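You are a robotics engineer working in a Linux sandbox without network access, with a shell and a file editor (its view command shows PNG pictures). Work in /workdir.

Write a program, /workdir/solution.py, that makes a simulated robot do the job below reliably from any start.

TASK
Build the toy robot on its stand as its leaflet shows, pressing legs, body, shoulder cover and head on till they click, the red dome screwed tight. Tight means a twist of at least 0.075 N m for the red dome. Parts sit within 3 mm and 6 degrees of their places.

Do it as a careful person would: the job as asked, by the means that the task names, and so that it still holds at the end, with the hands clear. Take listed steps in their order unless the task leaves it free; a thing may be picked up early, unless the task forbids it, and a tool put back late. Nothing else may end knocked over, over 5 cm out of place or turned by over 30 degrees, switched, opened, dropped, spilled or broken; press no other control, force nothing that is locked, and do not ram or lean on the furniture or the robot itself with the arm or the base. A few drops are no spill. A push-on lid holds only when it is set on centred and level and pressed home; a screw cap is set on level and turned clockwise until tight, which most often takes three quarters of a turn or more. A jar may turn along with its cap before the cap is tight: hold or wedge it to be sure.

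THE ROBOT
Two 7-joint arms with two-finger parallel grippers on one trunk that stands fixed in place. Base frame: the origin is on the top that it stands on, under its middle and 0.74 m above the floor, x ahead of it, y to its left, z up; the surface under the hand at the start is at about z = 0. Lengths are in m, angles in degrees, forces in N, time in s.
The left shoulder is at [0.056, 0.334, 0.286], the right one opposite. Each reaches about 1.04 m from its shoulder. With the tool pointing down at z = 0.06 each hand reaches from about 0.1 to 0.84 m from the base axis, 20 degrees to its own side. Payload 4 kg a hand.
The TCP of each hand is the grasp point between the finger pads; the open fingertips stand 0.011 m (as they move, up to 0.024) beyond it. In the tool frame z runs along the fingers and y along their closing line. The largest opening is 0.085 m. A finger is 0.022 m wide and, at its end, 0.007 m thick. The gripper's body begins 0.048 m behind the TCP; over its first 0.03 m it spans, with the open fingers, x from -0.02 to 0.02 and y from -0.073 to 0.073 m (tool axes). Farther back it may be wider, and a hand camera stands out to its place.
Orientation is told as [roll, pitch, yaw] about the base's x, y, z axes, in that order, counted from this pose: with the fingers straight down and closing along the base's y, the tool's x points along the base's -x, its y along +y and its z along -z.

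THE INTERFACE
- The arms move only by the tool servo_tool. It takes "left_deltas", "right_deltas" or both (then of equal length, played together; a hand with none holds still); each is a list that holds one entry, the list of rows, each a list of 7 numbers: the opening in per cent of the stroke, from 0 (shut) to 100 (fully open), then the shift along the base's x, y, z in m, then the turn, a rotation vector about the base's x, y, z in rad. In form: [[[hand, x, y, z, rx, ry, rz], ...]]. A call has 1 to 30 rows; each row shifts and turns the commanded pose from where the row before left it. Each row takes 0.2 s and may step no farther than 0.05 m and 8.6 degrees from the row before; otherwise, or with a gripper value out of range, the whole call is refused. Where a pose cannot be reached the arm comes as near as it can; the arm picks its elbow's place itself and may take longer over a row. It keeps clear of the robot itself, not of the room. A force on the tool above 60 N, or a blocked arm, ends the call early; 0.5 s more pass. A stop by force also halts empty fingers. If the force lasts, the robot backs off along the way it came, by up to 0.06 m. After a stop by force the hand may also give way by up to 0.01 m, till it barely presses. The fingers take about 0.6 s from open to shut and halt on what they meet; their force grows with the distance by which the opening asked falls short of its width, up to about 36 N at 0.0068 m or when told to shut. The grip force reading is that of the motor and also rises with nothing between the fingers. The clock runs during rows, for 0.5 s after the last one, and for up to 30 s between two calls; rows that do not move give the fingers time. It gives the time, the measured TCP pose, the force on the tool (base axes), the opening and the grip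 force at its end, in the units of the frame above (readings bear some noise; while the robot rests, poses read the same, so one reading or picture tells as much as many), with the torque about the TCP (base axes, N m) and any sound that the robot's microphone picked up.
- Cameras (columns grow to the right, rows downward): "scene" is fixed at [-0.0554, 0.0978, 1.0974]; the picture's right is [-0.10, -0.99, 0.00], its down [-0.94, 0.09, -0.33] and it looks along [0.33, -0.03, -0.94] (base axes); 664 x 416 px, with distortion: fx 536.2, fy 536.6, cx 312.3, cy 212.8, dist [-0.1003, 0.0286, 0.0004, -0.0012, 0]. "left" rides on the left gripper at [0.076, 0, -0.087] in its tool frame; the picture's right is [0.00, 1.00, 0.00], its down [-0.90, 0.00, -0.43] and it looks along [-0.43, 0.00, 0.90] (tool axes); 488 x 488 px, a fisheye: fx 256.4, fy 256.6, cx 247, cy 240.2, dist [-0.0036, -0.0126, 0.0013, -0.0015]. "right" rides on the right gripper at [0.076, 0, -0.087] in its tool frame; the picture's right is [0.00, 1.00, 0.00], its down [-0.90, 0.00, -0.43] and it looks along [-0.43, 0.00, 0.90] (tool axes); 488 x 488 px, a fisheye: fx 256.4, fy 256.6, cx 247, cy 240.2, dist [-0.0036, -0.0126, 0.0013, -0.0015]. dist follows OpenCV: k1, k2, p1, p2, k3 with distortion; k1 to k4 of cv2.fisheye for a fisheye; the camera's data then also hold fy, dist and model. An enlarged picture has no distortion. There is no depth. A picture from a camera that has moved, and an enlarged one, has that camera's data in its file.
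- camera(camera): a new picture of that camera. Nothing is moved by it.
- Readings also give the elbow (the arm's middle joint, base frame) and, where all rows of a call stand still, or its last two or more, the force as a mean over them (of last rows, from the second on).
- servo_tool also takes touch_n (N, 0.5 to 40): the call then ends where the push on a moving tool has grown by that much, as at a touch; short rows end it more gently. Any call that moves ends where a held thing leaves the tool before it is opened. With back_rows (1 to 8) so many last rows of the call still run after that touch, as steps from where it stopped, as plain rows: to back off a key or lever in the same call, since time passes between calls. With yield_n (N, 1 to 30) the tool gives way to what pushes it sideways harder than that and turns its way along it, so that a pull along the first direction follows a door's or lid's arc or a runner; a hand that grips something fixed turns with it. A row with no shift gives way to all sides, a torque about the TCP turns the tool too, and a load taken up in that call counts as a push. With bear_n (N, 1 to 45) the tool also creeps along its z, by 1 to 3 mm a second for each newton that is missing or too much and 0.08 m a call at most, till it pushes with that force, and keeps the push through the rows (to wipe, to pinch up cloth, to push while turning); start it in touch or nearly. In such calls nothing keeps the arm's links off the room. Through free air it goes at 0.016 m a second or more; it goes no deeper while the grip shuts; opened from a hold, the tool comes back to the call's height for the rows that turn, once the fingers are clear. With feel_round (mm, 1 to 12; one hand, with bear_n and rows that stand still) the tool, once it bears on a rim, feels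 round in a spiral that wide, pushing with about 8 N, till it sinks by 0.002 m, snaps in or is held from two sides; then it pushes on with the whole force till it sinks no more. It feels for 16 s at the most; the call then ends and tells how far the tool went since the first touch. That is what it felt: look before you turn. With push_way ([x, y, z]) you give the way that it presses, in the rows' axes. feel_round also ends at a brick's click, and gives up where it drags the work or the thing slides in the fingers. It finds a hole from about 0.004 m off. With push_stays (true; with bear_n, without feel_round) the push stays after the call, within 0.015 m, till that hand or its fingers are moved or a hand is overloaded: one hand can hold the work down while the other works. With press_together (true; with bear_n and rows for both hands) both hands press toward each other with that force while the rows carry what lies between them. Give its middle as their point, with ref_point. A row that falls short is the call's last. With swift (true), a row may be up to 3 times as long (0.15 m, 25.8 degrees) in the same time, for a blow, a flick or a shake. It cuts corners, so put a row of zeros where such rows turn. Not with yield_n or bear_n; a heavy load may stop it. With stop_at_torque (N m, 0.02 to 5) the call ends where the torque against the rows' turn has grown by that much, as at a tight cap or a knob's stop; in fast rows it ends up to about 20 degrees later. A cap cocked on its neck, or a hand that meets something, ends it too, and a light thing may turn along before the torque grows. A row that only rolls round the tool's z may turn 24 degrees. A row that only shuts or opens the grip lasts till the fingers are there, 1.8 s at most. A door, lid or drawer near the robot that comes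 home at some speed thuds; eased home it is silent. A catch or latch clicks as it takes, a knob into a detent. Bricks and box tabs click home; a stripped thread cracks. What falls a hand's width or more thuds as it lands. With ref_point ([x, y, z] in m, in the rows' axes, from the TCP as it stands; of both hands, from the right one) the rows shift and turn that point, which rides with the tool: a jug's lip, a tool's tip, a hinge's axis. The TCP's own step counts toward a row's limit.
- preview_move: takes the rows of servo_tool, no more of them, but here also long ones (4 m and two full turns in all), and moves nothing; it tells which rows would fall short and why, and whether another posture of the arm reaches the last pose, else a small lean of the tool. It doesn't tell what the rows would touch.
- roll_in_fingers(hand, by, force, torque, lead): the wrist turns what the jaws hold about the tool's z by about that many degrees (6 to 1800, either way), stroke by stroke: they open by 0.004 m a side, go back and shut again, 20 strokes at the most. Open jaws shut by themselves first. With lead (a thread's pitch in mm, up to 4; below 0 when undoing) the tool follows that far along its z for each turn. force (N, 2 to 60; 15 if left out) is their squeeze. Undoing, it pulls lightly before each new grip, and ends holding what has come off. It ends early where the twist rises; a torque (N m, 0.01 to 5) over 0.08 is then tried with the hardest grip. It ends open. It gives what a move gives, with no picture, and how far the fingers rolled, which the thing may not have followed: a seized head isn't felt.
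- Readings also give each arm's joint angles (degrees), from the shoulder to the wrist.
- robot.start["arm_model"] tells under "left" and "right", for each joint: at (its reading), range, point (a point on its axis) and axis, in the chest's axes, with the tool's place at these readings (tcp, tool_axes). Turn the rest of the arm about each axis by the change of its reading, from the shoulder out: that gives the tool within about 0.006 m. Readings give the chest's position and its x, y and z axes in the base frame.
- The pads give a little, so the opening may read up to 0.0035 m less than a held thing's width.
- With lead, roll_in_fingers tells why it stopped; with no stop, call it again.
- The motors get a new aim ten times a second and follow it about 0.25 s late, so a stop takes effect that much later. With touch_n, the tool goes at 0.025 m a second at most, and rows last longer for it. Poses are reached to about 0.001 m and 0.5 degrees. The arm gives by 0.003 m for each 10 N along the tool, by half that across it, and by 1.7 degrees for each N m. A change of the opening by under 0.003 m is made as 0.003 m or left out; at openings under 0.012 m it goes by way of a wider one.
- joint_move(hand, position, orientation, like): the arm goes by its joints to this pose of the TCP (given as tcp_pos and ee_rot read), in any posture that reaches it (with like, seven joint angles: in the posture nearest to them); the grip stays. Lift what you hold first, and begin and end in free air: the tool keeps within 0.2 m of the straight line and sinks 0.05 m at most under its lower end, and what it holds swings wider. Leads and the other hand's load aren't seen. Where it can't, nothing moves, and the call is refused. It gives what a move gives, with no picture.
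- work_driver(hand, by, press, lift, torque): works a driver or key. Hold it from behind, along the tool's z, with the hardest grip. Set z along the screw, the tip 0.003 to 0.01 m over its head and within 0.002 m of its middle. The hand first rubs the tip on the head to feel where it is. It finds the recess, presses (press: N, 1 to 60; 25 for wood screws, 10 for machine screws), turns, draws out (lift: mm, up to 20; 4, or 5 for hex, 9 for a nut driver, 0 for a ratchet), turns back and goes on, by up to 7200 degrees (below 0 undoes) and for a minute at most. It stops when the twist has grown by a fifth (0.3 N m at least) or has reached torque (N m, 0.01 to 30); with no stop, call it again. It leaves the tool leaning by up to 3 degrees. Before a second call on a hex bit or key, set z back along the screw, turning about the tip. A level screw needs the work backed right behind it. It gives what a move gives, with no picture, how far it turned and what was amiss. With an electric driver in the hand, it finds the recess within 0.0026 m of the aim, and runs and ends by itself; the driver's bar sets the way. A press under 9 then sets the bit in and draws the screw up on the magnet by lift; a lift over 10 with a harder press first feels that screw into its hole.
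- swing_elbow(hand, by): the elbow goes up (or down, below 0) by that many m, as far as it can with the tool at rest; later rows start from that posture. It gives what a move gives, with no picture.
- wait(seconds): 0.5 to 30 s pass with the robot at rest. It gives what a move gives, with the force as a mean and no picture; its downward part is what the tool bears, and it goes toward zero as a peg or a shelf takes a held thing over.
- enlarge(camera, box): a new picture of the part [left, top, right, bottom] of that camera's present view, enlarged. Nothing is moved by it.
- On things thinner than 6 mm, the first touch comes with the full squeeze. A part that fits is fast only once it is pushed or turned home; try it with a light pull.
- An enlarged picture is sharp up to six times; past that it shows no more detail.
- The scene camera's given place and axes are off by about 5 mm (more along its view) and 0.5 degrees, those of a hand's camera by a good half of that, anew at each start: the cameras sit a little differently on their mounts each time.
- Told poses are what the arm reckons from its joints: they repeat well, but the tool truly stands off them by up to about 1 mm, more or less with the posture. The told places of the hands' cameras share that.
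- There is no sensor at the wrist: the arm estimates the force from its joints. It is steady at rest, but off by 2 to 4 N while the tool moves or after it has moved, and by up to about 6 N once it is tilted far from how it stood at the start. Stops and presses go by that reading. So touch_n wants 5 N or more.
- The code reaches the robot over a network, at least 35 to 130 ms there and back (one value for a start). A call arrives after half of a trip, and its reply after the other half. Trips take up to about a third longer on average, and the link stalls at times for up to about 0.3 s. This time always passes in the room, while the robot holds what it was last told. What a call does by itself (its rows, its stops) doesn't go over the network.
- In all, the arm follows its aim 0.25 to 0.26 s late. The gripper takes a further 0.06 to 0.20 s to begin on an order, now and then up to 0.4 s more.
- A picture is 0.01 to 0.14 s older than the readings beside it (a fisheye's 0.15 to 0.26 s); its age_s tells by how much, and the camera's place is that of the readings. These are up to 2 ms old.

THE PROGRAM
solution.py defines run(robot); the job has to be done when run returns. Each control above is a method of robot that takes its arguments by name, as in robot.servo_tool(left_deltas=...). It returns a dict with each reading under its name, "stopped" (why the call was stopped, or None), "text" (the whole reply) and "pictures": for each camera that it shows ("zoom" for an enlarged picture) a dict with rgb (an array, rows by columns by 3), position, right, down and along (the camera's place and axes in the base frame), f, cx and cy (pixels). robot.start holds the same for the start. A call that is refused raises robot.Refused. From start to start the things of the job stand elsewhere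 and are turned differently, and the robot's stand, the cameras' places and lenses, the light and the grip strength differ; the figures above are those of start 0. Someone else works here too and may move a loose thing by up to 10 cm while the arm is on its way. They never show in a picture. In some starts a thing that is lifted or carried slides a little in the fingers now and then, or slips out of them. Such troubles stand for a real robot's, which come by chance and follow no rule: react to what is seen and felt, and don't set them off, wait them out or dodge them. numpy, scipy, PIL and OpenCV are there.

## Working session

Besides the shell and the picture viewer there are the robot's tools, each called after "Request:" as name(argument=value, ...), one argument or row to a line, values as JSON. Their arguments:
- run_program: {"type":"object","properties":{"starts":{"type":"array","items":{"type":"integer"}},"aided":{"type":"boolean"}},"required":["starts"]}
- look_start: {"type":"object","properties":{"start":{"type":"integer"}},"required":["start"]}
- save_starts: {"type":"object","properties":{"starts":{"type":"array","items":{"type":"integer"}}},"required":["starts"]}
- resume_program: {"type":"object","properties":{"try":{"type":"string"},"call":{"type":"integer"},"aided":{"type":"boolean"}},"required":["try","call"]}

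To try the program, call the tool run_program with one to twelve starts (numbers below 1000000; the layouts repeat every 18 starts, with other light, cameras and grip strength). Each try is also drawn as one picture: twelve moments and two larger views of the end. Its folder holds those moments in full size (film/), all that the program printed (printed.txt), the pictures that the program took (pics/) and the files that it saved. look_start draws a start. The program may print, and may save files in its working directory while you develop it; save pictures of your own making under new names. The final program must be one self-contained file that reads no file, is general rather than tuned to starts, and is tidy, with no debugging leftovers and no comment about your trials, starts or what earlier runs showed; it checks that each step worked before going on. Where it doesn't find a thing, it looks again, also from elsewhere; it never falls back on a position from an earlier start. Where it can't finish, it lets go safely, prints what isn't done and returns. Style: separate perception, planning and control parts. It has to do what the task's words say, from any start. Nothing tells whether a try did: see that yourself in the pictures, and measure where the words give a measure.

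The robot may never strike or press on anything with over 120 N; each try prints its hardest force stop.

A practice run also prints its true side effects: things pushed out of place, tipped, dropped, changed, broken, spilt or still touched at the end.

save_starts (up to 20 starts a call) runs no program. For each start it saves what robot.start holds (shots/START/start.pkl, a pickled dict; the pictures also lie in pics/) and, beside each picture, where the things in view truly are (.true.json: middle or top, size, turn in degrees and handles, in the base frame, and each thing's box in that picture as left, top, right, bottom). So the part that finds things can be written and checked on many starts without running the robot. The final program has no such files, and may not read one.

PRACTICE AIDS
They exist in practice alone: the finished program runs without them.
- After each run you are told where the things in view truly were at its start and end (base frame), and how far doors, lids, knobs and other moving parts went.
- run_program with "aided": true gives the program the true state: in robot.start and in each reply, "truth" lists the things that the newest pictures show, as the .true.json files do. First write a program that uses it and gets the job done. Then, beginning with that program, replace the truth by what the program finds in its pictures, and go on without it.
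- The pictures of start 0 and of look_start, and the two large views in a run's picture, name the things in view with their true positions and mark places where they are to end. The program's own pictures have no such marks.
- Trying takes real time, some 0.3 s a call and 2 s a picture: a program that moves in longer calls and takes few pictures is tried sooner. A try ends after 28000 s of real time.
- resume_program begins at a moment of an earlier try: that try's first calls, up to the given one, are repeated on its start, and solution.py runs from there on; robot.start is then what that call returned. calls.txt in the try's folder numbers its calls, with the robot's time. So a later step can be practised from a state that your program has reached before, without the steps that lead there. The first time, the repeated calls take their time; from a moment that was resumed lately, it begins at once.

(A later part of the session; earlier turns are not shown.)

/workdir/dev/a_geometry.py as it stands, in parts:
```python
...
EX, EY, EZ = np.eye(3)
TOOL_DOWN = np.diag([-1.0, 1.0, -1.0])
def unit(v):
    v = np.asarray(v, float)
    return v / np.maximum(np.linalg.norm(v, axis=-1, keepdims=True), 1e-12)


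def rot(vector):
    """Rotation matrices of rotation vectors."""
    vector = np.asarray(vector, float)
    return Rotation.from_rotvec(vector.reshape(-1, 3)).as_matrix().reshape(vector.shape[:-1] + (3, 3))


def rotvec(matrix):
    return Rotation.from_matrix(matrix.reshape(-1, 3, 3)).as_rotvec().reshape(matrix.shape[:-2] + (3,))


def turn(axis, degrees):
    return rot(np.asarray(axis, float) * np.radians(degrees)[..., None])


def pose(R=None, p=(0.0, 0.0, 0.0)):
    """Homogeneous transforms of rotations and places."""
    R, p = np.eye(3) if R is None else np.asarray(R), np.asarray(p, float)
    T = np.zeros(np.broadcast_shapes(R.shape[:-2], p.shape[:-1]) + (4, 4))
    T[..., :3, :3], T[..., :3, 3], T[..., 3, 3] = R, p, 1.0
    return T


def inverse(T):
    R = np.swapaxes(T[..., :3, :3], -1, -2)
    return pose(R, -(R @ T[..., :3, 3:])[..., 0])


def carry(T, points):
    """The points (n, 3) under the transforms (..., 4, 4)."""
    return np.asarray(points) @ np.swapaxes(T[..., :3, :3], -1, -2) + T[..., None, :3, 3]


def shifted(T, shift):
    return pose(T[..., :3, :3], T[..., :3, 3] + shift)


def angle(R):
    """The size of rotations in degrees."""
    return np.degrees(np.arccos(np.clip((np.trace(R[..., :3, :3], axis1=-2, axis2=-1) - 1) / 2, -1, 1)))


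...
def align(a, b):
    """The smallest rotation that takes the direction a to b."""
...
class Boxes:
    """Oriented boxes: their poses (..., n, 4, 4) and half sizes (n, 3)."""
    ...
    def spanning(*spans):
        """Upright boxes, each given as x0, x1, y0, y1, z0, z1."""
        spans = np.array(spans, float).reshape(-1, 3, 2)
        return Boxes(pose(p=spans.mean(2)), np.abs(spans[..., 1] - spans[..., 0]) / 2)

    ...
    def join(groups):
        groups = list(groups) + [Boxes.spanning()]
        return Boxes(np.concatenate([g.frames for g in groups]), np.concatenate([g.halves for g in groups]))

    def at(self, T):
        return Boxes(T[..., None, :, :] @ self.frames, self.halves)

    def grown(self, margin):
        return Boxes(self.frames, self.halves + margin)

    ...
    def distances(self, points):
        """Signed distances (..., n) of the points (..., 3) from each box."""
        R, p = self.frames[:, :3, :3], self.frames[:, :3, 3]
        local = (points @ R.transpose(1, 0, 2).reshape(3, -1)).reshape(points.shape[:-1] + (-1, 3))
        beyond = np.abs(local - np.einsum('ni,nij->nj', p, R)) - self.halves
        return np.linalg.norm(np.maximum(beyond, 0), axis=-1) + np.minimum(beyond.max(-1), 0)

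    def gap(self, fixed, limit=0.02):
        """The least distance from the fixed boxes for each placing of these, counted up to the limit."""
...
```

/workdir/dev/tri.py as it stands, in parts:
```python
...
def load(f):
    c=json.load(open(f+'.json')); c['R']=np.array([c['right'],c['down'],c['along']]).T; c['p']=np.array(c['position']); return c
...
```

View /workdir/pics/m.png

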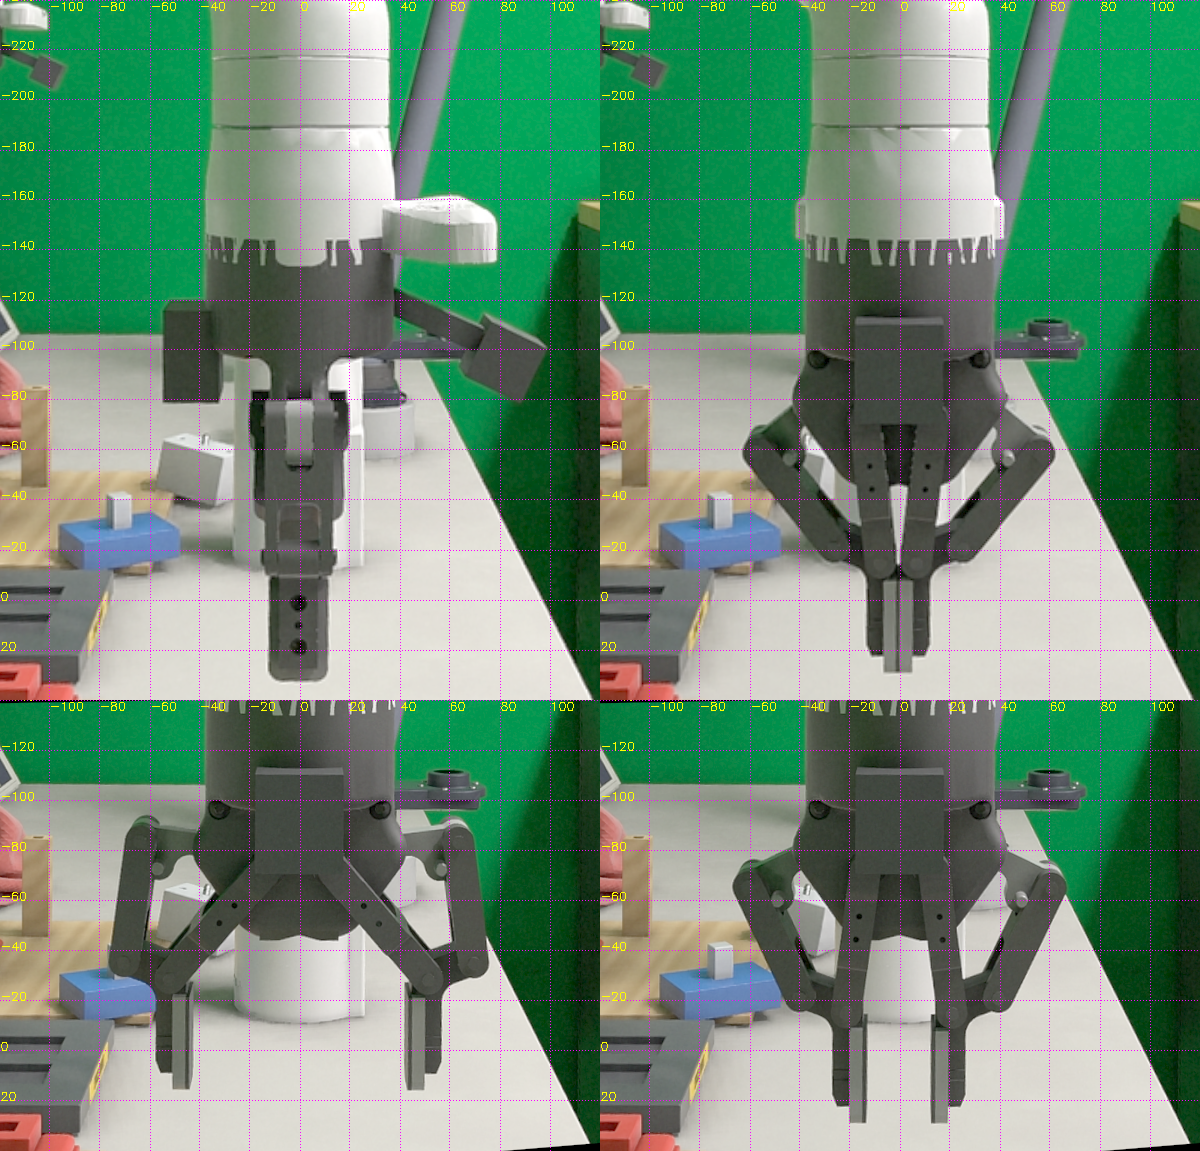

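```bash
cd /workdir; cat > dev/d_kinematics.py <<'E'


# ======================================================================================================================
# Planning: the robot's own shape, its postures and its ways
# ======================================================================================================================

STROKE = 0.085
PAD_HALF_WIDTH, PAD_LENGTH = 0.011, 0.0375
CAMERA_PLACE = np.array([0.076, 0.0, -0.087])
CAMERA_AXES = unit([[0, 1, 0], [-0.903, 0, -0.43], [-0.43, 0, 0.903]]).T
TABLE = Boxes.spanning((-0.5, 1.0, -1.5, 1.5, -0.2, 0.0))
WALL_AND_SHELF = Boxes.spanning((0.68, 1.0, -1.5, 1.5, 0.0, 1.2), (0.53, 1.0, -1.5, 1.5, 0.57, 0.80))
MAST = Boxes.join([Boxes.spanning((-0.08, 0.09, -0.065, 0.065, 0.0, 0.14), (-0.22, -0.04, -0.09, 0.09, 0.72, 0.98)),
                   Boxes([pose(turn(EY, -15.0), (-0.08, 0.0, 0.42))], [(0.035, 0.03, 0.36)])])


def tip_reach(width):
    """How far the fingertips stand beyond the TCP at this opening."""
    return np.sqrt(0.0575 ** 2 - (width / 2 - 0.0057) ** 2) - 0.0331


def finger_boxes(width):
    """Pads, finger backs and links at this opening, in the tool frame."""
    def link(a, b, half_x, side):
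        a, b = np.array([0, side * a[0], a[1]]), np.array([0, side * b[0], b[1]])
        return Boxes([pose(align(EZ, b - a), (a + b) / 2)], [(half_x, 0.0065, np.linalg.norm(b - a) / 2 + 0.006)])

    y, tip = width / 2, tip_reach(width)
    swing = np.radians(np.interp(width, (0.0, 0.025, STROKE), (38.0, 23.0, -12.0)))
    driver = (0.0306 + 0.0325 * np.cos(swing), -0.0845 + 0.0325 * np.sin(swing))
    groups = [Boxes.spanning(*[(-0.011, 0.011, s * y, s * (y + 0.007), tip - PAD_LENGTH, tip) for s in (-1, 1)])]
    for s in (-1, 1):
        groups += [Boxes.spanning((-0.011, 0.011, s * (y + 0.006), s * (y + 0.013), tip - 0.040, tip - 0.0055),
                                  (-0.015, 0.015, s * (y + 0.002), s * (y + 0.030), tip - 0.054, tip - 0.038)),
                   link((0.0132, -0.0775), (y + 0.0075, tip - 0.0445), 0.0195, s),
                   link(driver, (y + 0.0255, tip - 0.051), 0.014, s)]
    return Boxes.join(groups)


PALM = Boxes.join([
    Boxes.spanning((-0.016, 0.016, -0.026, 0.026, -0.065, -0.048), (-0.02, 0.02, -0.043, 0.043, -0.10, -0.062),
                   (-0.038, 0.038, -0.021, 0.021, -0.25, -0.097), (-0.021, 0.021, -0.038, 0.038, -0.25, -0.097),
                   (-0.032, 0.032, -0.032, 0.032, -0.25, -0.097), (-0.055, -0.03, -0.018, 0.018, -0.123, -0.081),
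                   (0.03, 0.081, -0.046, 0.046, -0.167, -0.137)),
    Boxes([pose(turn(EY, -25.4), (0.081, 0, -0.0995)), pose(turn(EY, -25.4), (0.052, 0, -0.114))],
          [(0.015, 0.016, 0.014), (0.022, 0.012, 0.006)])])


def hand_boxes(*widths):
    """The whole hand with its fingers at each of these openings."""
    return Boxes.join([finger_boxes(w) for w in widths] + [PALM])


class Chain:
    """The kinematics of one arm; joint angles are in radians."""

    SWIVELS = np.radians([0, -15, 15, -30, 30, -50, 50, -75, 75])
    LINKS = ((1, 3, 9, 0.052), (3, 5, 8, 0.047), (5, 6, 4, 0.043))

    def __init__(self, model, chest):
        T, points, axes = pose(p=chest), [], []
        for point, axis, reading in zip(np.array(model['point']), unit(model['axis']), model['at']):
            points.append(carry(T, [point])[0])
            axes.append(T[:3, :3] @ axis)
            T = T @ pose(turn(axis, -reading), point - turn(axis, -reading) @ point)
        self.points, self.axes = np.array(points), np.array(axes)
        self.tool = T @ pose(Rotation.from_matrix(np.array(model['tool_axes']).T).as_matrix(), model['tcp'])
        self.low, self.high = np.radians(model['range']).T
        self.low[3] = np.radians(20.0)
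        self.signs = np.sign(self.axes[:, 1] + self.axes[:, 2])
        self.shoulder = np.r_[self.points[0, :2], self.points[1, 2]]
        x, y, z = self.shoulder
        self.column = Boxes.spanning((x - 0.05, x + 0.05, y - 0.05, y + 0.05, 0.0, z + 0.045))
        self.radii = np.concatenate([np.full(count, radius) for _, _, count, radius in self.LINKS])

    def forward(self, q):
        """The joints' points and axes and the tool's pose for postures (n, 7)."""
        R, p = np.tile(np.eye(3), (len(q), 1, 1)), np.zeros((len(q), 3))
        points, axes = np.empty((len(q), 7, 3)), np.empty((len(q), 7, 3))
        for k, (point, axis) in enumerate(zip(self.points, self.axes)):
            points[:, k], axes[:, k] = R @ point + p, R @ axis
            K = np.cross(np.eye(3), axis)
            R = R @ (np.eye(3) + np.sin(q[:, k, None, None]) * K + (1 - np.cos(q[:, k, None, None])) * (K @ K))
            p = points[:, k] - R @ point
        return points, axes, pose(R, p) @ self.tool

    def solve(self, goals, q, steps=4):
        """Moves the postures as little as it can onto the tool poses; also tells which got there."""
        q = q.copy()
        for step in range(steps + 1):
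            points, axes, T = self.forward(q)
            E = goals[..., :3, :3] @ T[:, :3, :3].transpose(0, 2, 1)
            spin = np.stack([E[:, 2, 1] - E[:, 1, 2], E[:, 0, 2] - E[:, 2, 0], E[:, 1, 0] - E[:, 0, 1]], 1) / 2
            error = np.c_[goals[..., :3, 3] - T[:, :3, 3], 0.3 * spin]
            if step < steps:
                J = np.concatenate([np.cross(axes, T[:, None, :3, 3] - points), 0.3 * axes], 2)
                q += (J @ np.linalg.solve(J.transpose(0, 2, 1) @ J + 1e-5 * np.eye(6), error[..., None]))[..., 0]
        return q, (np.linalg.norm(error, axis=1) < 0.001) & (angle(E) < 5)

    def slack(self, q):
        """How far the postures are from the nearest joint limit, in degrees."""
        return np.degrees(np.minimum(q - self.low, self.high - q).min(-1))

    def postures(self, goals, slack=5.0):
        """Elbow-up postures for tool poses (n, 4, 4): the index of the pose, the posture and its awkwardness."""
        def euler(M):
            bend = np.arccos(np.clip(M[..., 2, 2], -1, 1))
            first, last = np.arctan2(M[..., 1, 2], M[..., 0, 2]), np.arctan2(M[..., 2, 1], -M[..., 2, 0])
            return np.stack([first, bend, last], -1), np.stack([first + np.pi, -bend, last + np.pi], -1)

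        upper, lower = self.points[3, 2] - self.points[1, 2], self.points[5, 2] - self.points[3, 2]
        reach = goals[:, :3, 3] - goals[:, :3, 2] * (self.tool[2, 3] - self.points[5, 2]) - self.shoulder
        span = np.maximum(np.linalg.norm(reach, axis=1), 1e-6)
        elbow = np.arccos(np.clip((span ** 2 - upper ** 2 - lower ** 2) / (2 * upper * lower), -1, 1))
        lift = np.arccos(np.clip((span ** 2 + upper ** 2 - lower ** 2) / (2 * upper * span), -1, 1))
        along = unit(reach)
        y = (rot(along[:, None] * self.SWIVELS[:, None]) @ unit(np.cross(EZ, along))[:, None, :, None])[..., 0]
        z = (rot(-y * lift[:, None, None]) @ along[:, None, :, None])[..., 0]
        R_upper = np.stack([np.cross(y, z), y, z], -1)
        R_lower = R_upper @ rot(EY * elbow[:, None])[:, None]
        R_wrist = np.swapaxes(R_lower, -1, -2) @ (goals[:, :3, :3] @ self.tool[:3, :3].T)[:, None]
        bend = np.broadcast_to(elbow[:, None, None], y.shape[:2] + (1,))
        q = np.stack([np.concatenate([a, bend, b], -1) for a in euler(R_upper) for b in euler(R_wrist)], 2)
        q = (q * self.signs + np.pi) % (2 * np.pi) - np.pi
        index, swivel, branch = np.nonzero(self.slack(q) > slack)
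        q, reached = self.solve(goals[index], q[index, swivel, branch], 3)
        keep = reached & (self.slack(q) > slack)
        awkward = (np.abs(self.SWIVELS[swivel]) + 0.06 * np.maximum(20 - self.slack(q), 0)
                   + 0.04 * np.maximum(15 - np.degrees(np.abs(q[:, 5])), 0))
        return index[keep], q[keep], awkward[keep]

    def follow(self, q, goals):
        """The postures along a row of near tool poses, or None where a joint would run out."""
        way = [q]
        for goal in goals:
            step, reached = self.solve(goal, way[-1][None], 3)
            if not reached[0] or self.slack(step[0]) < min(2.5, self.slack(q) - 0.2):
                return None
            way.append(step[0])
        return np.array(way)

    def spheres(self, points):
        return np.concatenate([points[:, a, None] + np.linspace(0, 1, count)[:, None]
                               * (points[:, b] - points[:, a])[:, None] for a, b, count, _ in self.LINKS], 1)

    def boxes(self, q):
        """The arm in this posture as an obstacle for the other arm."""
        points, _, tool = self.forward(q[None])
        links = [Boxes([pose(align(EZ, points[0, b] - points[0, a]), (points[0, a] + points[0, b]) / 2)],
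                       [(r, r, np.linalg.norm(points[0, b] - points[0, a]) / 2 + r)]) for a, b, _, r in self.LINKS]
        return Boxes.join(links + [self.column, hand_boxes(STROKE).at(tool[0])])

    def room(self, q, obstacles, hand=None):
        """For postures (n, 7): the least gap of the arm from the obstacles, and that of the hand if it is given."""
        points, _, tools = self.forward(q)
        spheres = self.spheres(points)
        gaps = (obstacles.distances(spheres).min(-1) - self.radii).min(-1) - 0.005
        gaps = np.minimum(gaps, (self.column.distances(spheres[:, 10:])[..., 0] - self.radii[10:]).min(-1) - 0.01)
        wrist = carry(tools, [(0, 0, -0.04), (0, 0, -0.11), (0.07, 0, -0.1), (0.05, 0, -0.15), (0, 0, -0.18)])
        fold = np.linalg.norm(wrist[:, :, None] - spheres[:, None, :9], axis=-1).min((1, 2)) - 0.115
        gaps = np.minimum(gaps, fold)
        if hand is not None:
            gaps = np.minimum(gaps, hand.at(tools).gap(Boxes.join([obstacles, self.column.grown(0.01)]), 0.04))
        return gaps


class Router:
    """Finds ways in joint space on which the arm, the hand and its load keep clear."""

    def __init__(self, chain, obstacles, hand, ends):
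        self.chain, self.obstacles, self.hand = chain, obstacles, hand
        self.ends, self.end_gaps = np.array(ends), chain.room(np.array(ends), obstacles, hand)
        self.random = np.random.default_rng(0)

    def clear(self, q):
        """Two and a half centimetres are kept, less only close to an end of the way that has less."""
        away = np.linalg.norm(q[:, None] - self.ends, axis=-1)
        wanted = np.minimum((np.minimum(self.end_gaps, 0.015) - 0.003 + 0.04 * away).min(1), 0.025)
        return self.chain.room(q, self.obstacles, self.hand) > wanted

    def passable(self, a, b):
        q = np.linspace(a, b, int(np.linalg.norm(b - a) / 0.04) + 3)
        return self.clear(q[::5]).all() and self.clear(q).all()

    def raised(self, q):
        """Postures near q with the tool higher up."""
        tool, found = self.chain.forward(q[None])[2][0], []
        for way in (EZ, unit(EZ - 0.5 * EX), unit(EZ - tool[:3, 2])):
            steps = [q]
            for height in np.arange(0.03, 0.25, 0.03):
                step = self.chain.follow(steps[-1], [shifted(tool, way * height)])
                if step is None:
                    break
                steps.append(step[-1])
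            found += steps[2::3]
        return [v for v in found if self.passable(q, v)][:5]

    def route(self):
        """The postures to pass, from after the first end to the last; None if no way is found."""
        start, goal = self.ends
        if self.passable(start, goal):
            return [goal]
        firsts, lasts = [[]] + [[v] for v in self.raised(start)], [[]] + [[v] for v in self.raised(goal)]
        ways = sorted(([start] + a + b + [goal] for a in firsts for b in lasts if a or b), key=self.length)
        for way in ways:
            if all(self.passable(a, b) for a, b in zip(way[:3], way[1:])):
                return way[1:]
        return self.search([[start] + a for a in firsts], [[goal] + b for b in lasts])

    @staticmethod
    def length(way):
        return np.abs(np.diff(way, axis=0)).max(1).sum() + 0.3 * len(way)

    def search(self, from_start, from_goal):
        """Grows a tree of ways from each end through random postures until the two meet."""
        low = np.maximum(self.ends.min(0) - 0.9, self.chain.low + 0.1)
        high = np.minimum(self.ends.max(0) + 0.9, self.chain.high - 0.1)
        samples = self.random.uniform(low, high, (500, 7))
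        samples = samples[self.clear(samples) & (self.chain.forward(samples)[2][:, 0, 3] > -0.15)]
        samples = sorted(samples, key=lambda q: self.length([self.ends[0], q, self.ends[1]]))
        for q in samples[:90]:
            links = []
            for tree in (from_start, from_goal):
                nearest = sorted(tree, key=lambda way: np.linalg.norm(way[-1] - q))[:3]
                links.append(next((way + [q] for way in nearest if self.passable(way[-1], q)), None))
                tree += links[-1:] if links[-1] else []
            if all(links):
                return self.shorten(links[0] + links[1][-2::-1])[1:]
        return None

    def shorten(self, way):
        k = 1
        while k < len(way) - 1:
            if self.passable(way[k - 1], way[k + 1]):
                del way[k]
            else:
                k += 1
        return way

    def pieces(self, a, b):
        """Splits a move by the joints so that the tool stays near the straight line of each piece."""
        places = self.chain.forward(np.linspace(a, b, 21))[2][:, :3, 3]
        stray = np.linalg.norm(places - np.linspace(places[0], places[-1], 21), axis=1).max()
        if stray < 0.12 and places[:, 2].min() > places[[0, -1], 2].min() - 0.03:
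            return [b]
        return self.pieces(a, (a + b) / 2) + self.pieces((a + b) / 2, b)
E
cat > dev/x_dev.py <<'E'
# development-only driver used for data collection
import pickle,time
class Hand:
    def __init__(s,robot,side,shared):
        s.robot,s.side,s.sh=robot,side,shared; s.chain=Chain(robot.start['arm_model'][side],robot.start['chest position']); s.grip=100
    @property
    def q(s): return np.radians(s.sh['r'][s.side+'_joint angles'])
    @property
    def T(s): return pose(Rotation.from_euler('xyz',s.sh['r'][s.side+'_ee_rot'],degrees=True).as_matrix()@TOOL_DOWN,s.sh['r'][s.side+'_tcp_pos'])
    def rows(s,rows,**k):
        for i in range(0,len(rows),30):
            r=s.sh['r']=s.robot.servo_tool(**{s.side+'_deltas':[[list(map(float,x)) for x in rows[i:i+30]]]},**k)
            if r['stopped']: print('STOP',r['stopped']); break
        return r
    def go(s,T,step=0.04,**k):
        d=T[:3,3]-s.T[:3,3]; w=rotvec(T[:3,:3]@s.T[:3,:3].T)
        n=int(max(np.linalg.norm(d)/step,np.linalg.norm(w)/0.14))+1
        return s.rows([[s.grip,*(d/n),*(w/n)]]*n,**k)
    def setgrip(s,g): s.grip=g; return s.rows([[g,0,0,0,0,0,0]])
    def obst(s,world): return Boxes.join([world,TABLE,WALL_AND_SHELF,MAST,s.other.chain.boxes(s.other.q)])
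    def move(s,T,world,load=None):
        ob=s.obst(world); hb=hand_boxes(STROKE) if load is None else Boxes.join([hand_boxes(STROKE),load])
        _,q,aw=s.chain.postures(T[None])
        if not len(q): return False
        ok=s.chain.room(q,ob,hb)>0.004; q,aw=q[ok],aw[ok]
        for k in np.argsort(aw+np.abs(q-s.q).max(1))[:3]:
            ro=Router(s.chain,ob,hb,[s.q,q[k]]); t=time.process_time(); way=ro.route()
            if way is None: print('no route'); continue
            last=s.q
            for v in way:
                for w in ro.pieces(last,v):
                    G=T if w is way[-1] else s.chain.forward(w[None])[2][0]
                    try: r=s.sh['r']=s.robot.joint_move(hand=s.side,position=G[:3,3].tolist(),orientation=Rotation.from_matrix(G[:3,:3]@TOOL_DOWN).as_euler('xyz',degrees=True).tolist(),like=np.degrees(w).tolist())
                    except s.robot.Refused as e: print('REFUSED',e,np.degrees(last).round(),np.degrees(w).round()); return False
                    dq=np.abs(np.degrees(s.q-w)).max()
                    if dq>2 or r['stopped']: print('dq',dq,r['stopped'],np.degrees(last).round(),np.degrees(w).round(),np.degrees(s.q).round())
                last=v
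            return True
        return False
    def zoom(s,P,size):
        C=s.T@pose(CAMERA_AXES,CAMERA_PLACE); v=carry(inverse(C),[P])[0]
        th=np.arctan2(np.hypot(v[0],v[1]),v[2]); u=np.array([247,240.2])+256.4*th*v[:2]/max(np.hypot(v[0],v[1]),1e-9)
        h=max(256*size/2/np.linalg.norm(v),33)
        r=s.robot.enlarge(camera=s.side,box=[int(u[0]-h),int(u[1]-h),int(u[0]+h),int(u[1]+h)])
        return dict(r['pictures']['zoom'],side=s.side,tool=s.T,q=s.q,width=s.sh['r'][s.side+'_width'])
    def pic(s):
        return dict(s.robot.camera(camera=s.side)['pictures'][s.side],side=s.side,tool=s.T,q=s.q,width=s.sh['r'][s.side+'_width'])
def aim(P,yaw,tilt,dist,up=10):
    R=turn(EZ,yaw)@turn(EY,-tilt)@TOOL_DOWN
    a=np.radians(up); d=R@CAMERA_AXES@np.array([0,-np.sin(a),np.cos(a)])
    return pose(R,np.array(P)-d*dist-R@CAMERA_PLACE)
def hands(robot):
    sh={'r':robot.start}; L,R=Hand(robot,'left',sh),Hand(robot,'right',sh); L.other,R.other=R,L; return L,R
def park(H,world):
    s=1 if H.side=='left' else -1
    for yaw in (0,90,-90):
        if H.move(pose(turn(EZ,s*100.+yaw)@TOOL_DOWN,(0.0,s*0.72,0.28)),world): return
    print('park failed')
E
cat > /tmp/e1.py <<'E'
def run(robot):
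    L,R=hands(robot)
    world=Boxes.join([Boxes.spanning((0.1,0.6,-0.7,0.7,0,0.085)),Boxes([pose(turn(EY,28.),(0.585,0.08,0.14))],[(0.02,0.26,0.17)])])
    items={'left':[('body',(0.453,0.392,0.03),0.15),('leg2',(0.335,0.5,0.012),0.09),('panel',(0.251,0.517,0.009),0.09),('foot2',(0.305,0.355,0.021),0.09),('hip',(0.389,0.227,0.023),0.11),('bat1',(0.464,0.215,0.025),0.08),('head',(0.46,0.0,0.02),0.1)],
    'right':[('stand',(0.259,0.104,0.009),0.21),('foot1',(0.194,0.225,0.018),0.09),('leg1',(0.287,0.299,0.02),0.09),('cover',(0.189,-0.034,0.025),0.11),('arm1',(0.33,-0.204,0.02),0.12),('ant',(0.387,-0.159,0.037),0.08),('dome',(0.265,-0.285,0.01),0.07),('collar',(0.187,-0.258,0.005),0.07),('arm2',(0.433,-0.328,0.013),0.12)]}
    out=[]
    for H in (L,R):
        park(H.other,world)
        for yaw in (0,90,180,-90):
            for name,P,size in items[H.side]:
                for tilt,dist in ((30,0.24),(15,0.24),(0,0.24)):
                    if H.move(aim(P,yaw,tilt,dist,0),world):
                        out.append(dict(H.zoom(P,size),name=name)); break
                else: print('skip',name,yaw)
            out.append(dict(H.pic(),name='wide'))
    pickle.dump(out,open('out.pkl','wb'))
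E
cat dev/a_geometry.py dev/d_kinematics.py dev/x_dev.py /tmp/e1.py > solution.py
cat > /tmp/t.py <<'E'
exec(open('/workdir/solution.py').read())
np.set_printoptions(precision=3,suppress=True,linewidth=150)
class Rb:
    start=pickle.load(open('/workdir/shots/0/start.pkl','rb'))
L,R=hands(Rb)
for H in (L,R):
    print(H.chain.forward(H.q[None])[2][0]-H.T)
    t=time.time(); i,q,a=H.chain.postures(H.T[None]); print(time.time()-t,len(q),np.degrees(q[np.argsort(np.abs(q-H.q).max(1))[:2]]),np.degrees(H.q))
    t=time.time(); print(H.chain.room(q,H.obst(Boxes.spanning()),hand_boxes(0.085)),time.time()-t)
E
python3 /tmp/t.py
```

```text
[[-0.    -0.002 -0.001 -0.   ]
 [-0.002 -0.    -0.001  0.   ]
 [ 0.001 -0.001 -0.    -0.   ]
 [ 0.     0.     0.     0.   ]]
0.0017542839050292969 32 [[-48.361  27.317 -69.393 102.668  27.371  69.279 150.969]
 [-52.084  39.977 -87.199 102.577  40.957  78.538 136.025]] [-48.2  27.  -68.8 102.7  26.9  69.1 151.4]
[0.04  0.04  0.04  0.04  0.04  0.04  0.04  0.04  0.04  0.04  0.04  0.04  0.04  0.04  0.04  0.04  0.04  0.04  0.04  0.04  0.04  0.04  0.04  0.04
 0.04  0.04  0.04  0.04  0.037 0.037 0.036 0.036] 0.0036122798919677734
[[ 0.    -0.     0.001  0.   ]
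 [-0.    -0.    -0.     0.   ]
 [-0.001 -0.     0.     0.   ]
 [ 0.     0.     0.     0.   ]]
0.0015189647674560547 23 [[ 42.605  17.588   0.051  89.395  -0.016  73.013 137.444]
 [ 16.99   21.569 -36.559  88.442  13.147  74.342 124.808]] [ 36.1  18.   -8.9  89.1   2.9  73.1 134.6]
[0.04 0.04 0.04 0.04 0.04 0.04 0.04 0.04 0.04 0.04 0.04 0.04 0.04 0.04 0.04 0.04 0.04 0.04 0.04 0.04 0.04 0.04 0.04] 0.0023055076599121094
```

Request:
run_program(
  starts=[0],
  aided=true,
)

```text
start 0: the program ran to its end; ended at 263 s after 184 calls; force stops 0; side effects: none; picture: runs/006_start0/film.png
truly, at the start (base frame, m): robot stand middle [0.259, 0.104, 0.009], turned -91.0 degrees; robot foot middle [0.194, 0.225, 0.018], turned -91.0 degrees; robot foot middle [0.305, 0.355, 0.021], turned 111.0 degrees; robot hip block middle [0.389, 0.227, 0.023], turned -87.0 degrees; green battery middle [0.464, 0.215, 0.025], turned -154.0 degrees; green battery middle [0.212, 0.322, 0.034], turned 119.0 degrees; robot chest panel middle [0.251, 0.517, 0.009], turned -172.0 degrees; robot arm middle [0.33, -0.204, 0.02], turned -85.0 degrees; robot arm middle [0.433, -0.328, 0.013], turned 111.0 degrees; robot collar middle [0.187, -0.258, 0.005], turned -131.0 degrees; robot antenna middle [0.418, -0.087, 0.037], turned -87.0 degrees; robot antenna middle [0.387, -0.159, 0.037], turned -87.0 degrees; robot leg middle [0.287, 0.299, 0.02], turned 11.0 degrees; robot leg middle [0.335, 0.5, 0.012], turned 62.0 degrees; robot body middle [0.453, 0.392, 0.03], turned -108.0 degrees; robot shoulder cover middle [0.189, -0.034, 0.025], turned -88.0 degrees
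truly, at the end (base frame, m): robot stand middle [0.259, 0.104, 0.009], turned -91.0 degrees; robot foot middle [0.194, 0.225, 0.018], turned -91.0 degrees; robot foot middle [0.305, 0.355, 0.021], turned 111.0 degrees; robot hip block middle [0.389, 0.227, 0.023], turned -87.0 degrees; green battery middle [0.464, 0.215, 0.025], turned -154.0 degrees; green battery middle [0.212, 0.322, 0.034], turned 119.0 degrees; robot chest panel middle [0.251, 0.517, 0.009], turned -172.0 degrees; robot arm middle [0.33, -0.204, 0.02], turned -85.0 degrees; robot arm middle [0.433, -0.328, 0.013], turned 111.0 degrees; robot collar middle [0.187, -0.258, 0.005], turned -131.0 degrees; robot antenna middle [0.418, -0.087, 0.037], turned -87.0 degrees; robot antenna middle [0.387, -0.159, 0.037], turned -87.0 degrees; robot leg middle [0.287, 0.299, 0.02], turned 11.0 degrees; robot leg middle [0.335, 0.5, 0.012], turned 62.0 degrees; robot body middle [0.453, 0.392, 0.03], turned -108.0 degrees; robot shoulder cover middle [0.189, -0.034, 0.025], turned -88.0 degrees
493649085185 None [ 26. -38.  90.  98.  39.  84. 139.] [ 78.  17.  23. 105.  41.  57.  75.] [ 75.  17.  18. 104.  42.  59.  73.]
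dq 3.0085161638243885 None [ 94.  30.  -2. 104.  38.  57.  60.] [ 79.  42.   0.  74.  -0.  64. 101.] [78. 42. -3. 74.  2. 63. 99.]
dq 3.365873100980559 None [ 72.  57.  -1.  44.   1.  80. 107.] [ 71.  14.   0. 124.  -0.  43. 109.] [ 68.  14.  -3. 124.   1.  43. 108.]
skip dome 0
skip collar 0
dq 2.005189785260124 None [ 80.  32.  31. 102. 122. -38.  77.] [ 76.  37.  25. 105. 111. -31.  89.] [ 74.  37.  22. 105. 111. -30.  90.]
dq 2.012283906241841 None [ 74.  37.  22. 105. 111. -30.  90.] [ 79.  31.  29. 102. 122. -37.  77.] [ 78.  31.  27. 102. 124. -36.  76.]
dq 2.62626329592346 None [ 79.  31.  29. 102. 122. -37.  77.] [121.  24.  76. 127. 149. -51.  64.] [120.  23.  73. 128. 151. -49.  62.]
dq 5.332907582476726 None [120.  23.  73. 128. 151. -49.  62.] [127. -26. 147. 134. 157. -38. 132.] [123. -28. 142. 134. 160. -36. 127.]
dq 5.480851008685633 None [123. -28. 142. 134. 160. -36. 127.] [139. -27. 148. 125. 155. -40. 121.] [136. -28. 142. 126. 159. -39. 116.]
dq 6.161582224440364 None [136. -28. 142. 126. 159. -39. 116.] [129. -17. 139. 126. 156. -49. 118.] [124. -18. 132. 126. 158. -48. 115.]
dq 5.680432248916551 None [129. -17. 139. 126. 156. -49. 118.] [107. -27. 149. 136. 168. -42. 142.] [103. -29. 143. 136. 171. -41. 138.]
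skip collar 90
dq 6.712927743372788 None [103. -29. 143. 136. 171. -41. 138.] [124. -30. 155. 108. 165. -62. 131.] [120. -32. 148. 108. 169. -61. 126.]
dq 5.136791719126995 None [124. -30. 155. 108. 165. -62. 131.] [128. -38. 156. 106. 166. -55. 130.] [125. -40. 151. 106. 170. -54. 126.]
dq 5.201350108467908 None [125. -40. 151. 106. 170. -54. 126.] [121. -31. 149. 108. 169. -61. 127.] [117. -32. 144. 108. 171. -60. 124.]
dq 8.568074903176827 None [121. -31. 149. 108. 169. -61. 127.] [ 91.   2.  84.  86. 158. -83. 130.] [ 84.   1.  75.  86. 160. -82. 129.]
dq 2.134799697885757 None [121. -31. 149. 108. 169. -61. 127.] [  62.   35.   19.   64.  148. -104.  134.] [  61.   34.   16.   64.  149. -104.  133.]
dq 2.309732919193415 None [ 37.  38.  -2.  98. 161. -69. 152.] [ -5.   3.  21. 123.  96. -29.  71.] [ -3.   3.  24. 123.  96. -30.  71.]
dq 2.477412842451659 None [53. 36. -2. 86. 18. 83. 29.] [ 54.  29.   0. 123.  21.  55.  20.] [ 53.  29.  -2. 122.  22.  56.  18.]
dq 2.1217523232793214 None [ 53.  29.  -2. 122.  22.  56.  18.] [ 59.  13.   0. 138.  11.  43.  22.] [ 57.  13.  -2. 138.  12.  43.  21.]
```

```bash
cd /workdir; grep -v ^dq runs/006_start0/printed.txt; cat > dev/show.py <<'E'
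import pickle,cv2,numpy as np
def gam(im,g=0.7): return (255*(im/255.)**g).astype(np.uint8)
def grid(ims,cols,out='/workdir/pics/m.png',size=None):
    ims=[cv2.resize(i,(size,size*i.shape[0]//i.shape[1]),interpolation=cv2.INTER_AREA) if size else i for i in ims]
    h=max(i.shape[0] for i in ims); w=max(i.shape[1] for i in ims)
    W=np.zeros((h*((len(ims)+cols-1)//cols),w*min(cols,len(ims)),3),np.uint8)
    for k,i in enumerate(ims): W[k//cols*h:k//cols*h+i.shape[0],k%cols*w:k%cols*w+i.shape[1]]=i
    cv2.imwrite(out,W[...,::-1])
def label(im,t):
    im=np.ascontiguousarray(im).copy(); cv2.putText(im,str(t),(3,14),0,0.5,(255,255,0)); return im
E
python3 - <<'E'
import sys; sys.path.insert(0,'/workdir/dev')
from show import *
D=pickle.load(open('/workdir/runs/006_start0/out.pkl','rb'))
for f,names in (('m',['body','panel','head','arm1']),('m2',['leg1','foot2','hip','cover'])):
    grid([label(gam(d['rgb']),f"{k} {n}") for n in names for k,d in enumerate(D) if d['name']==n],4,f'/workdir/pics/{f}.png',440)
E
```

```text
skip dome 0
skip collar 0
skip collar 90
```

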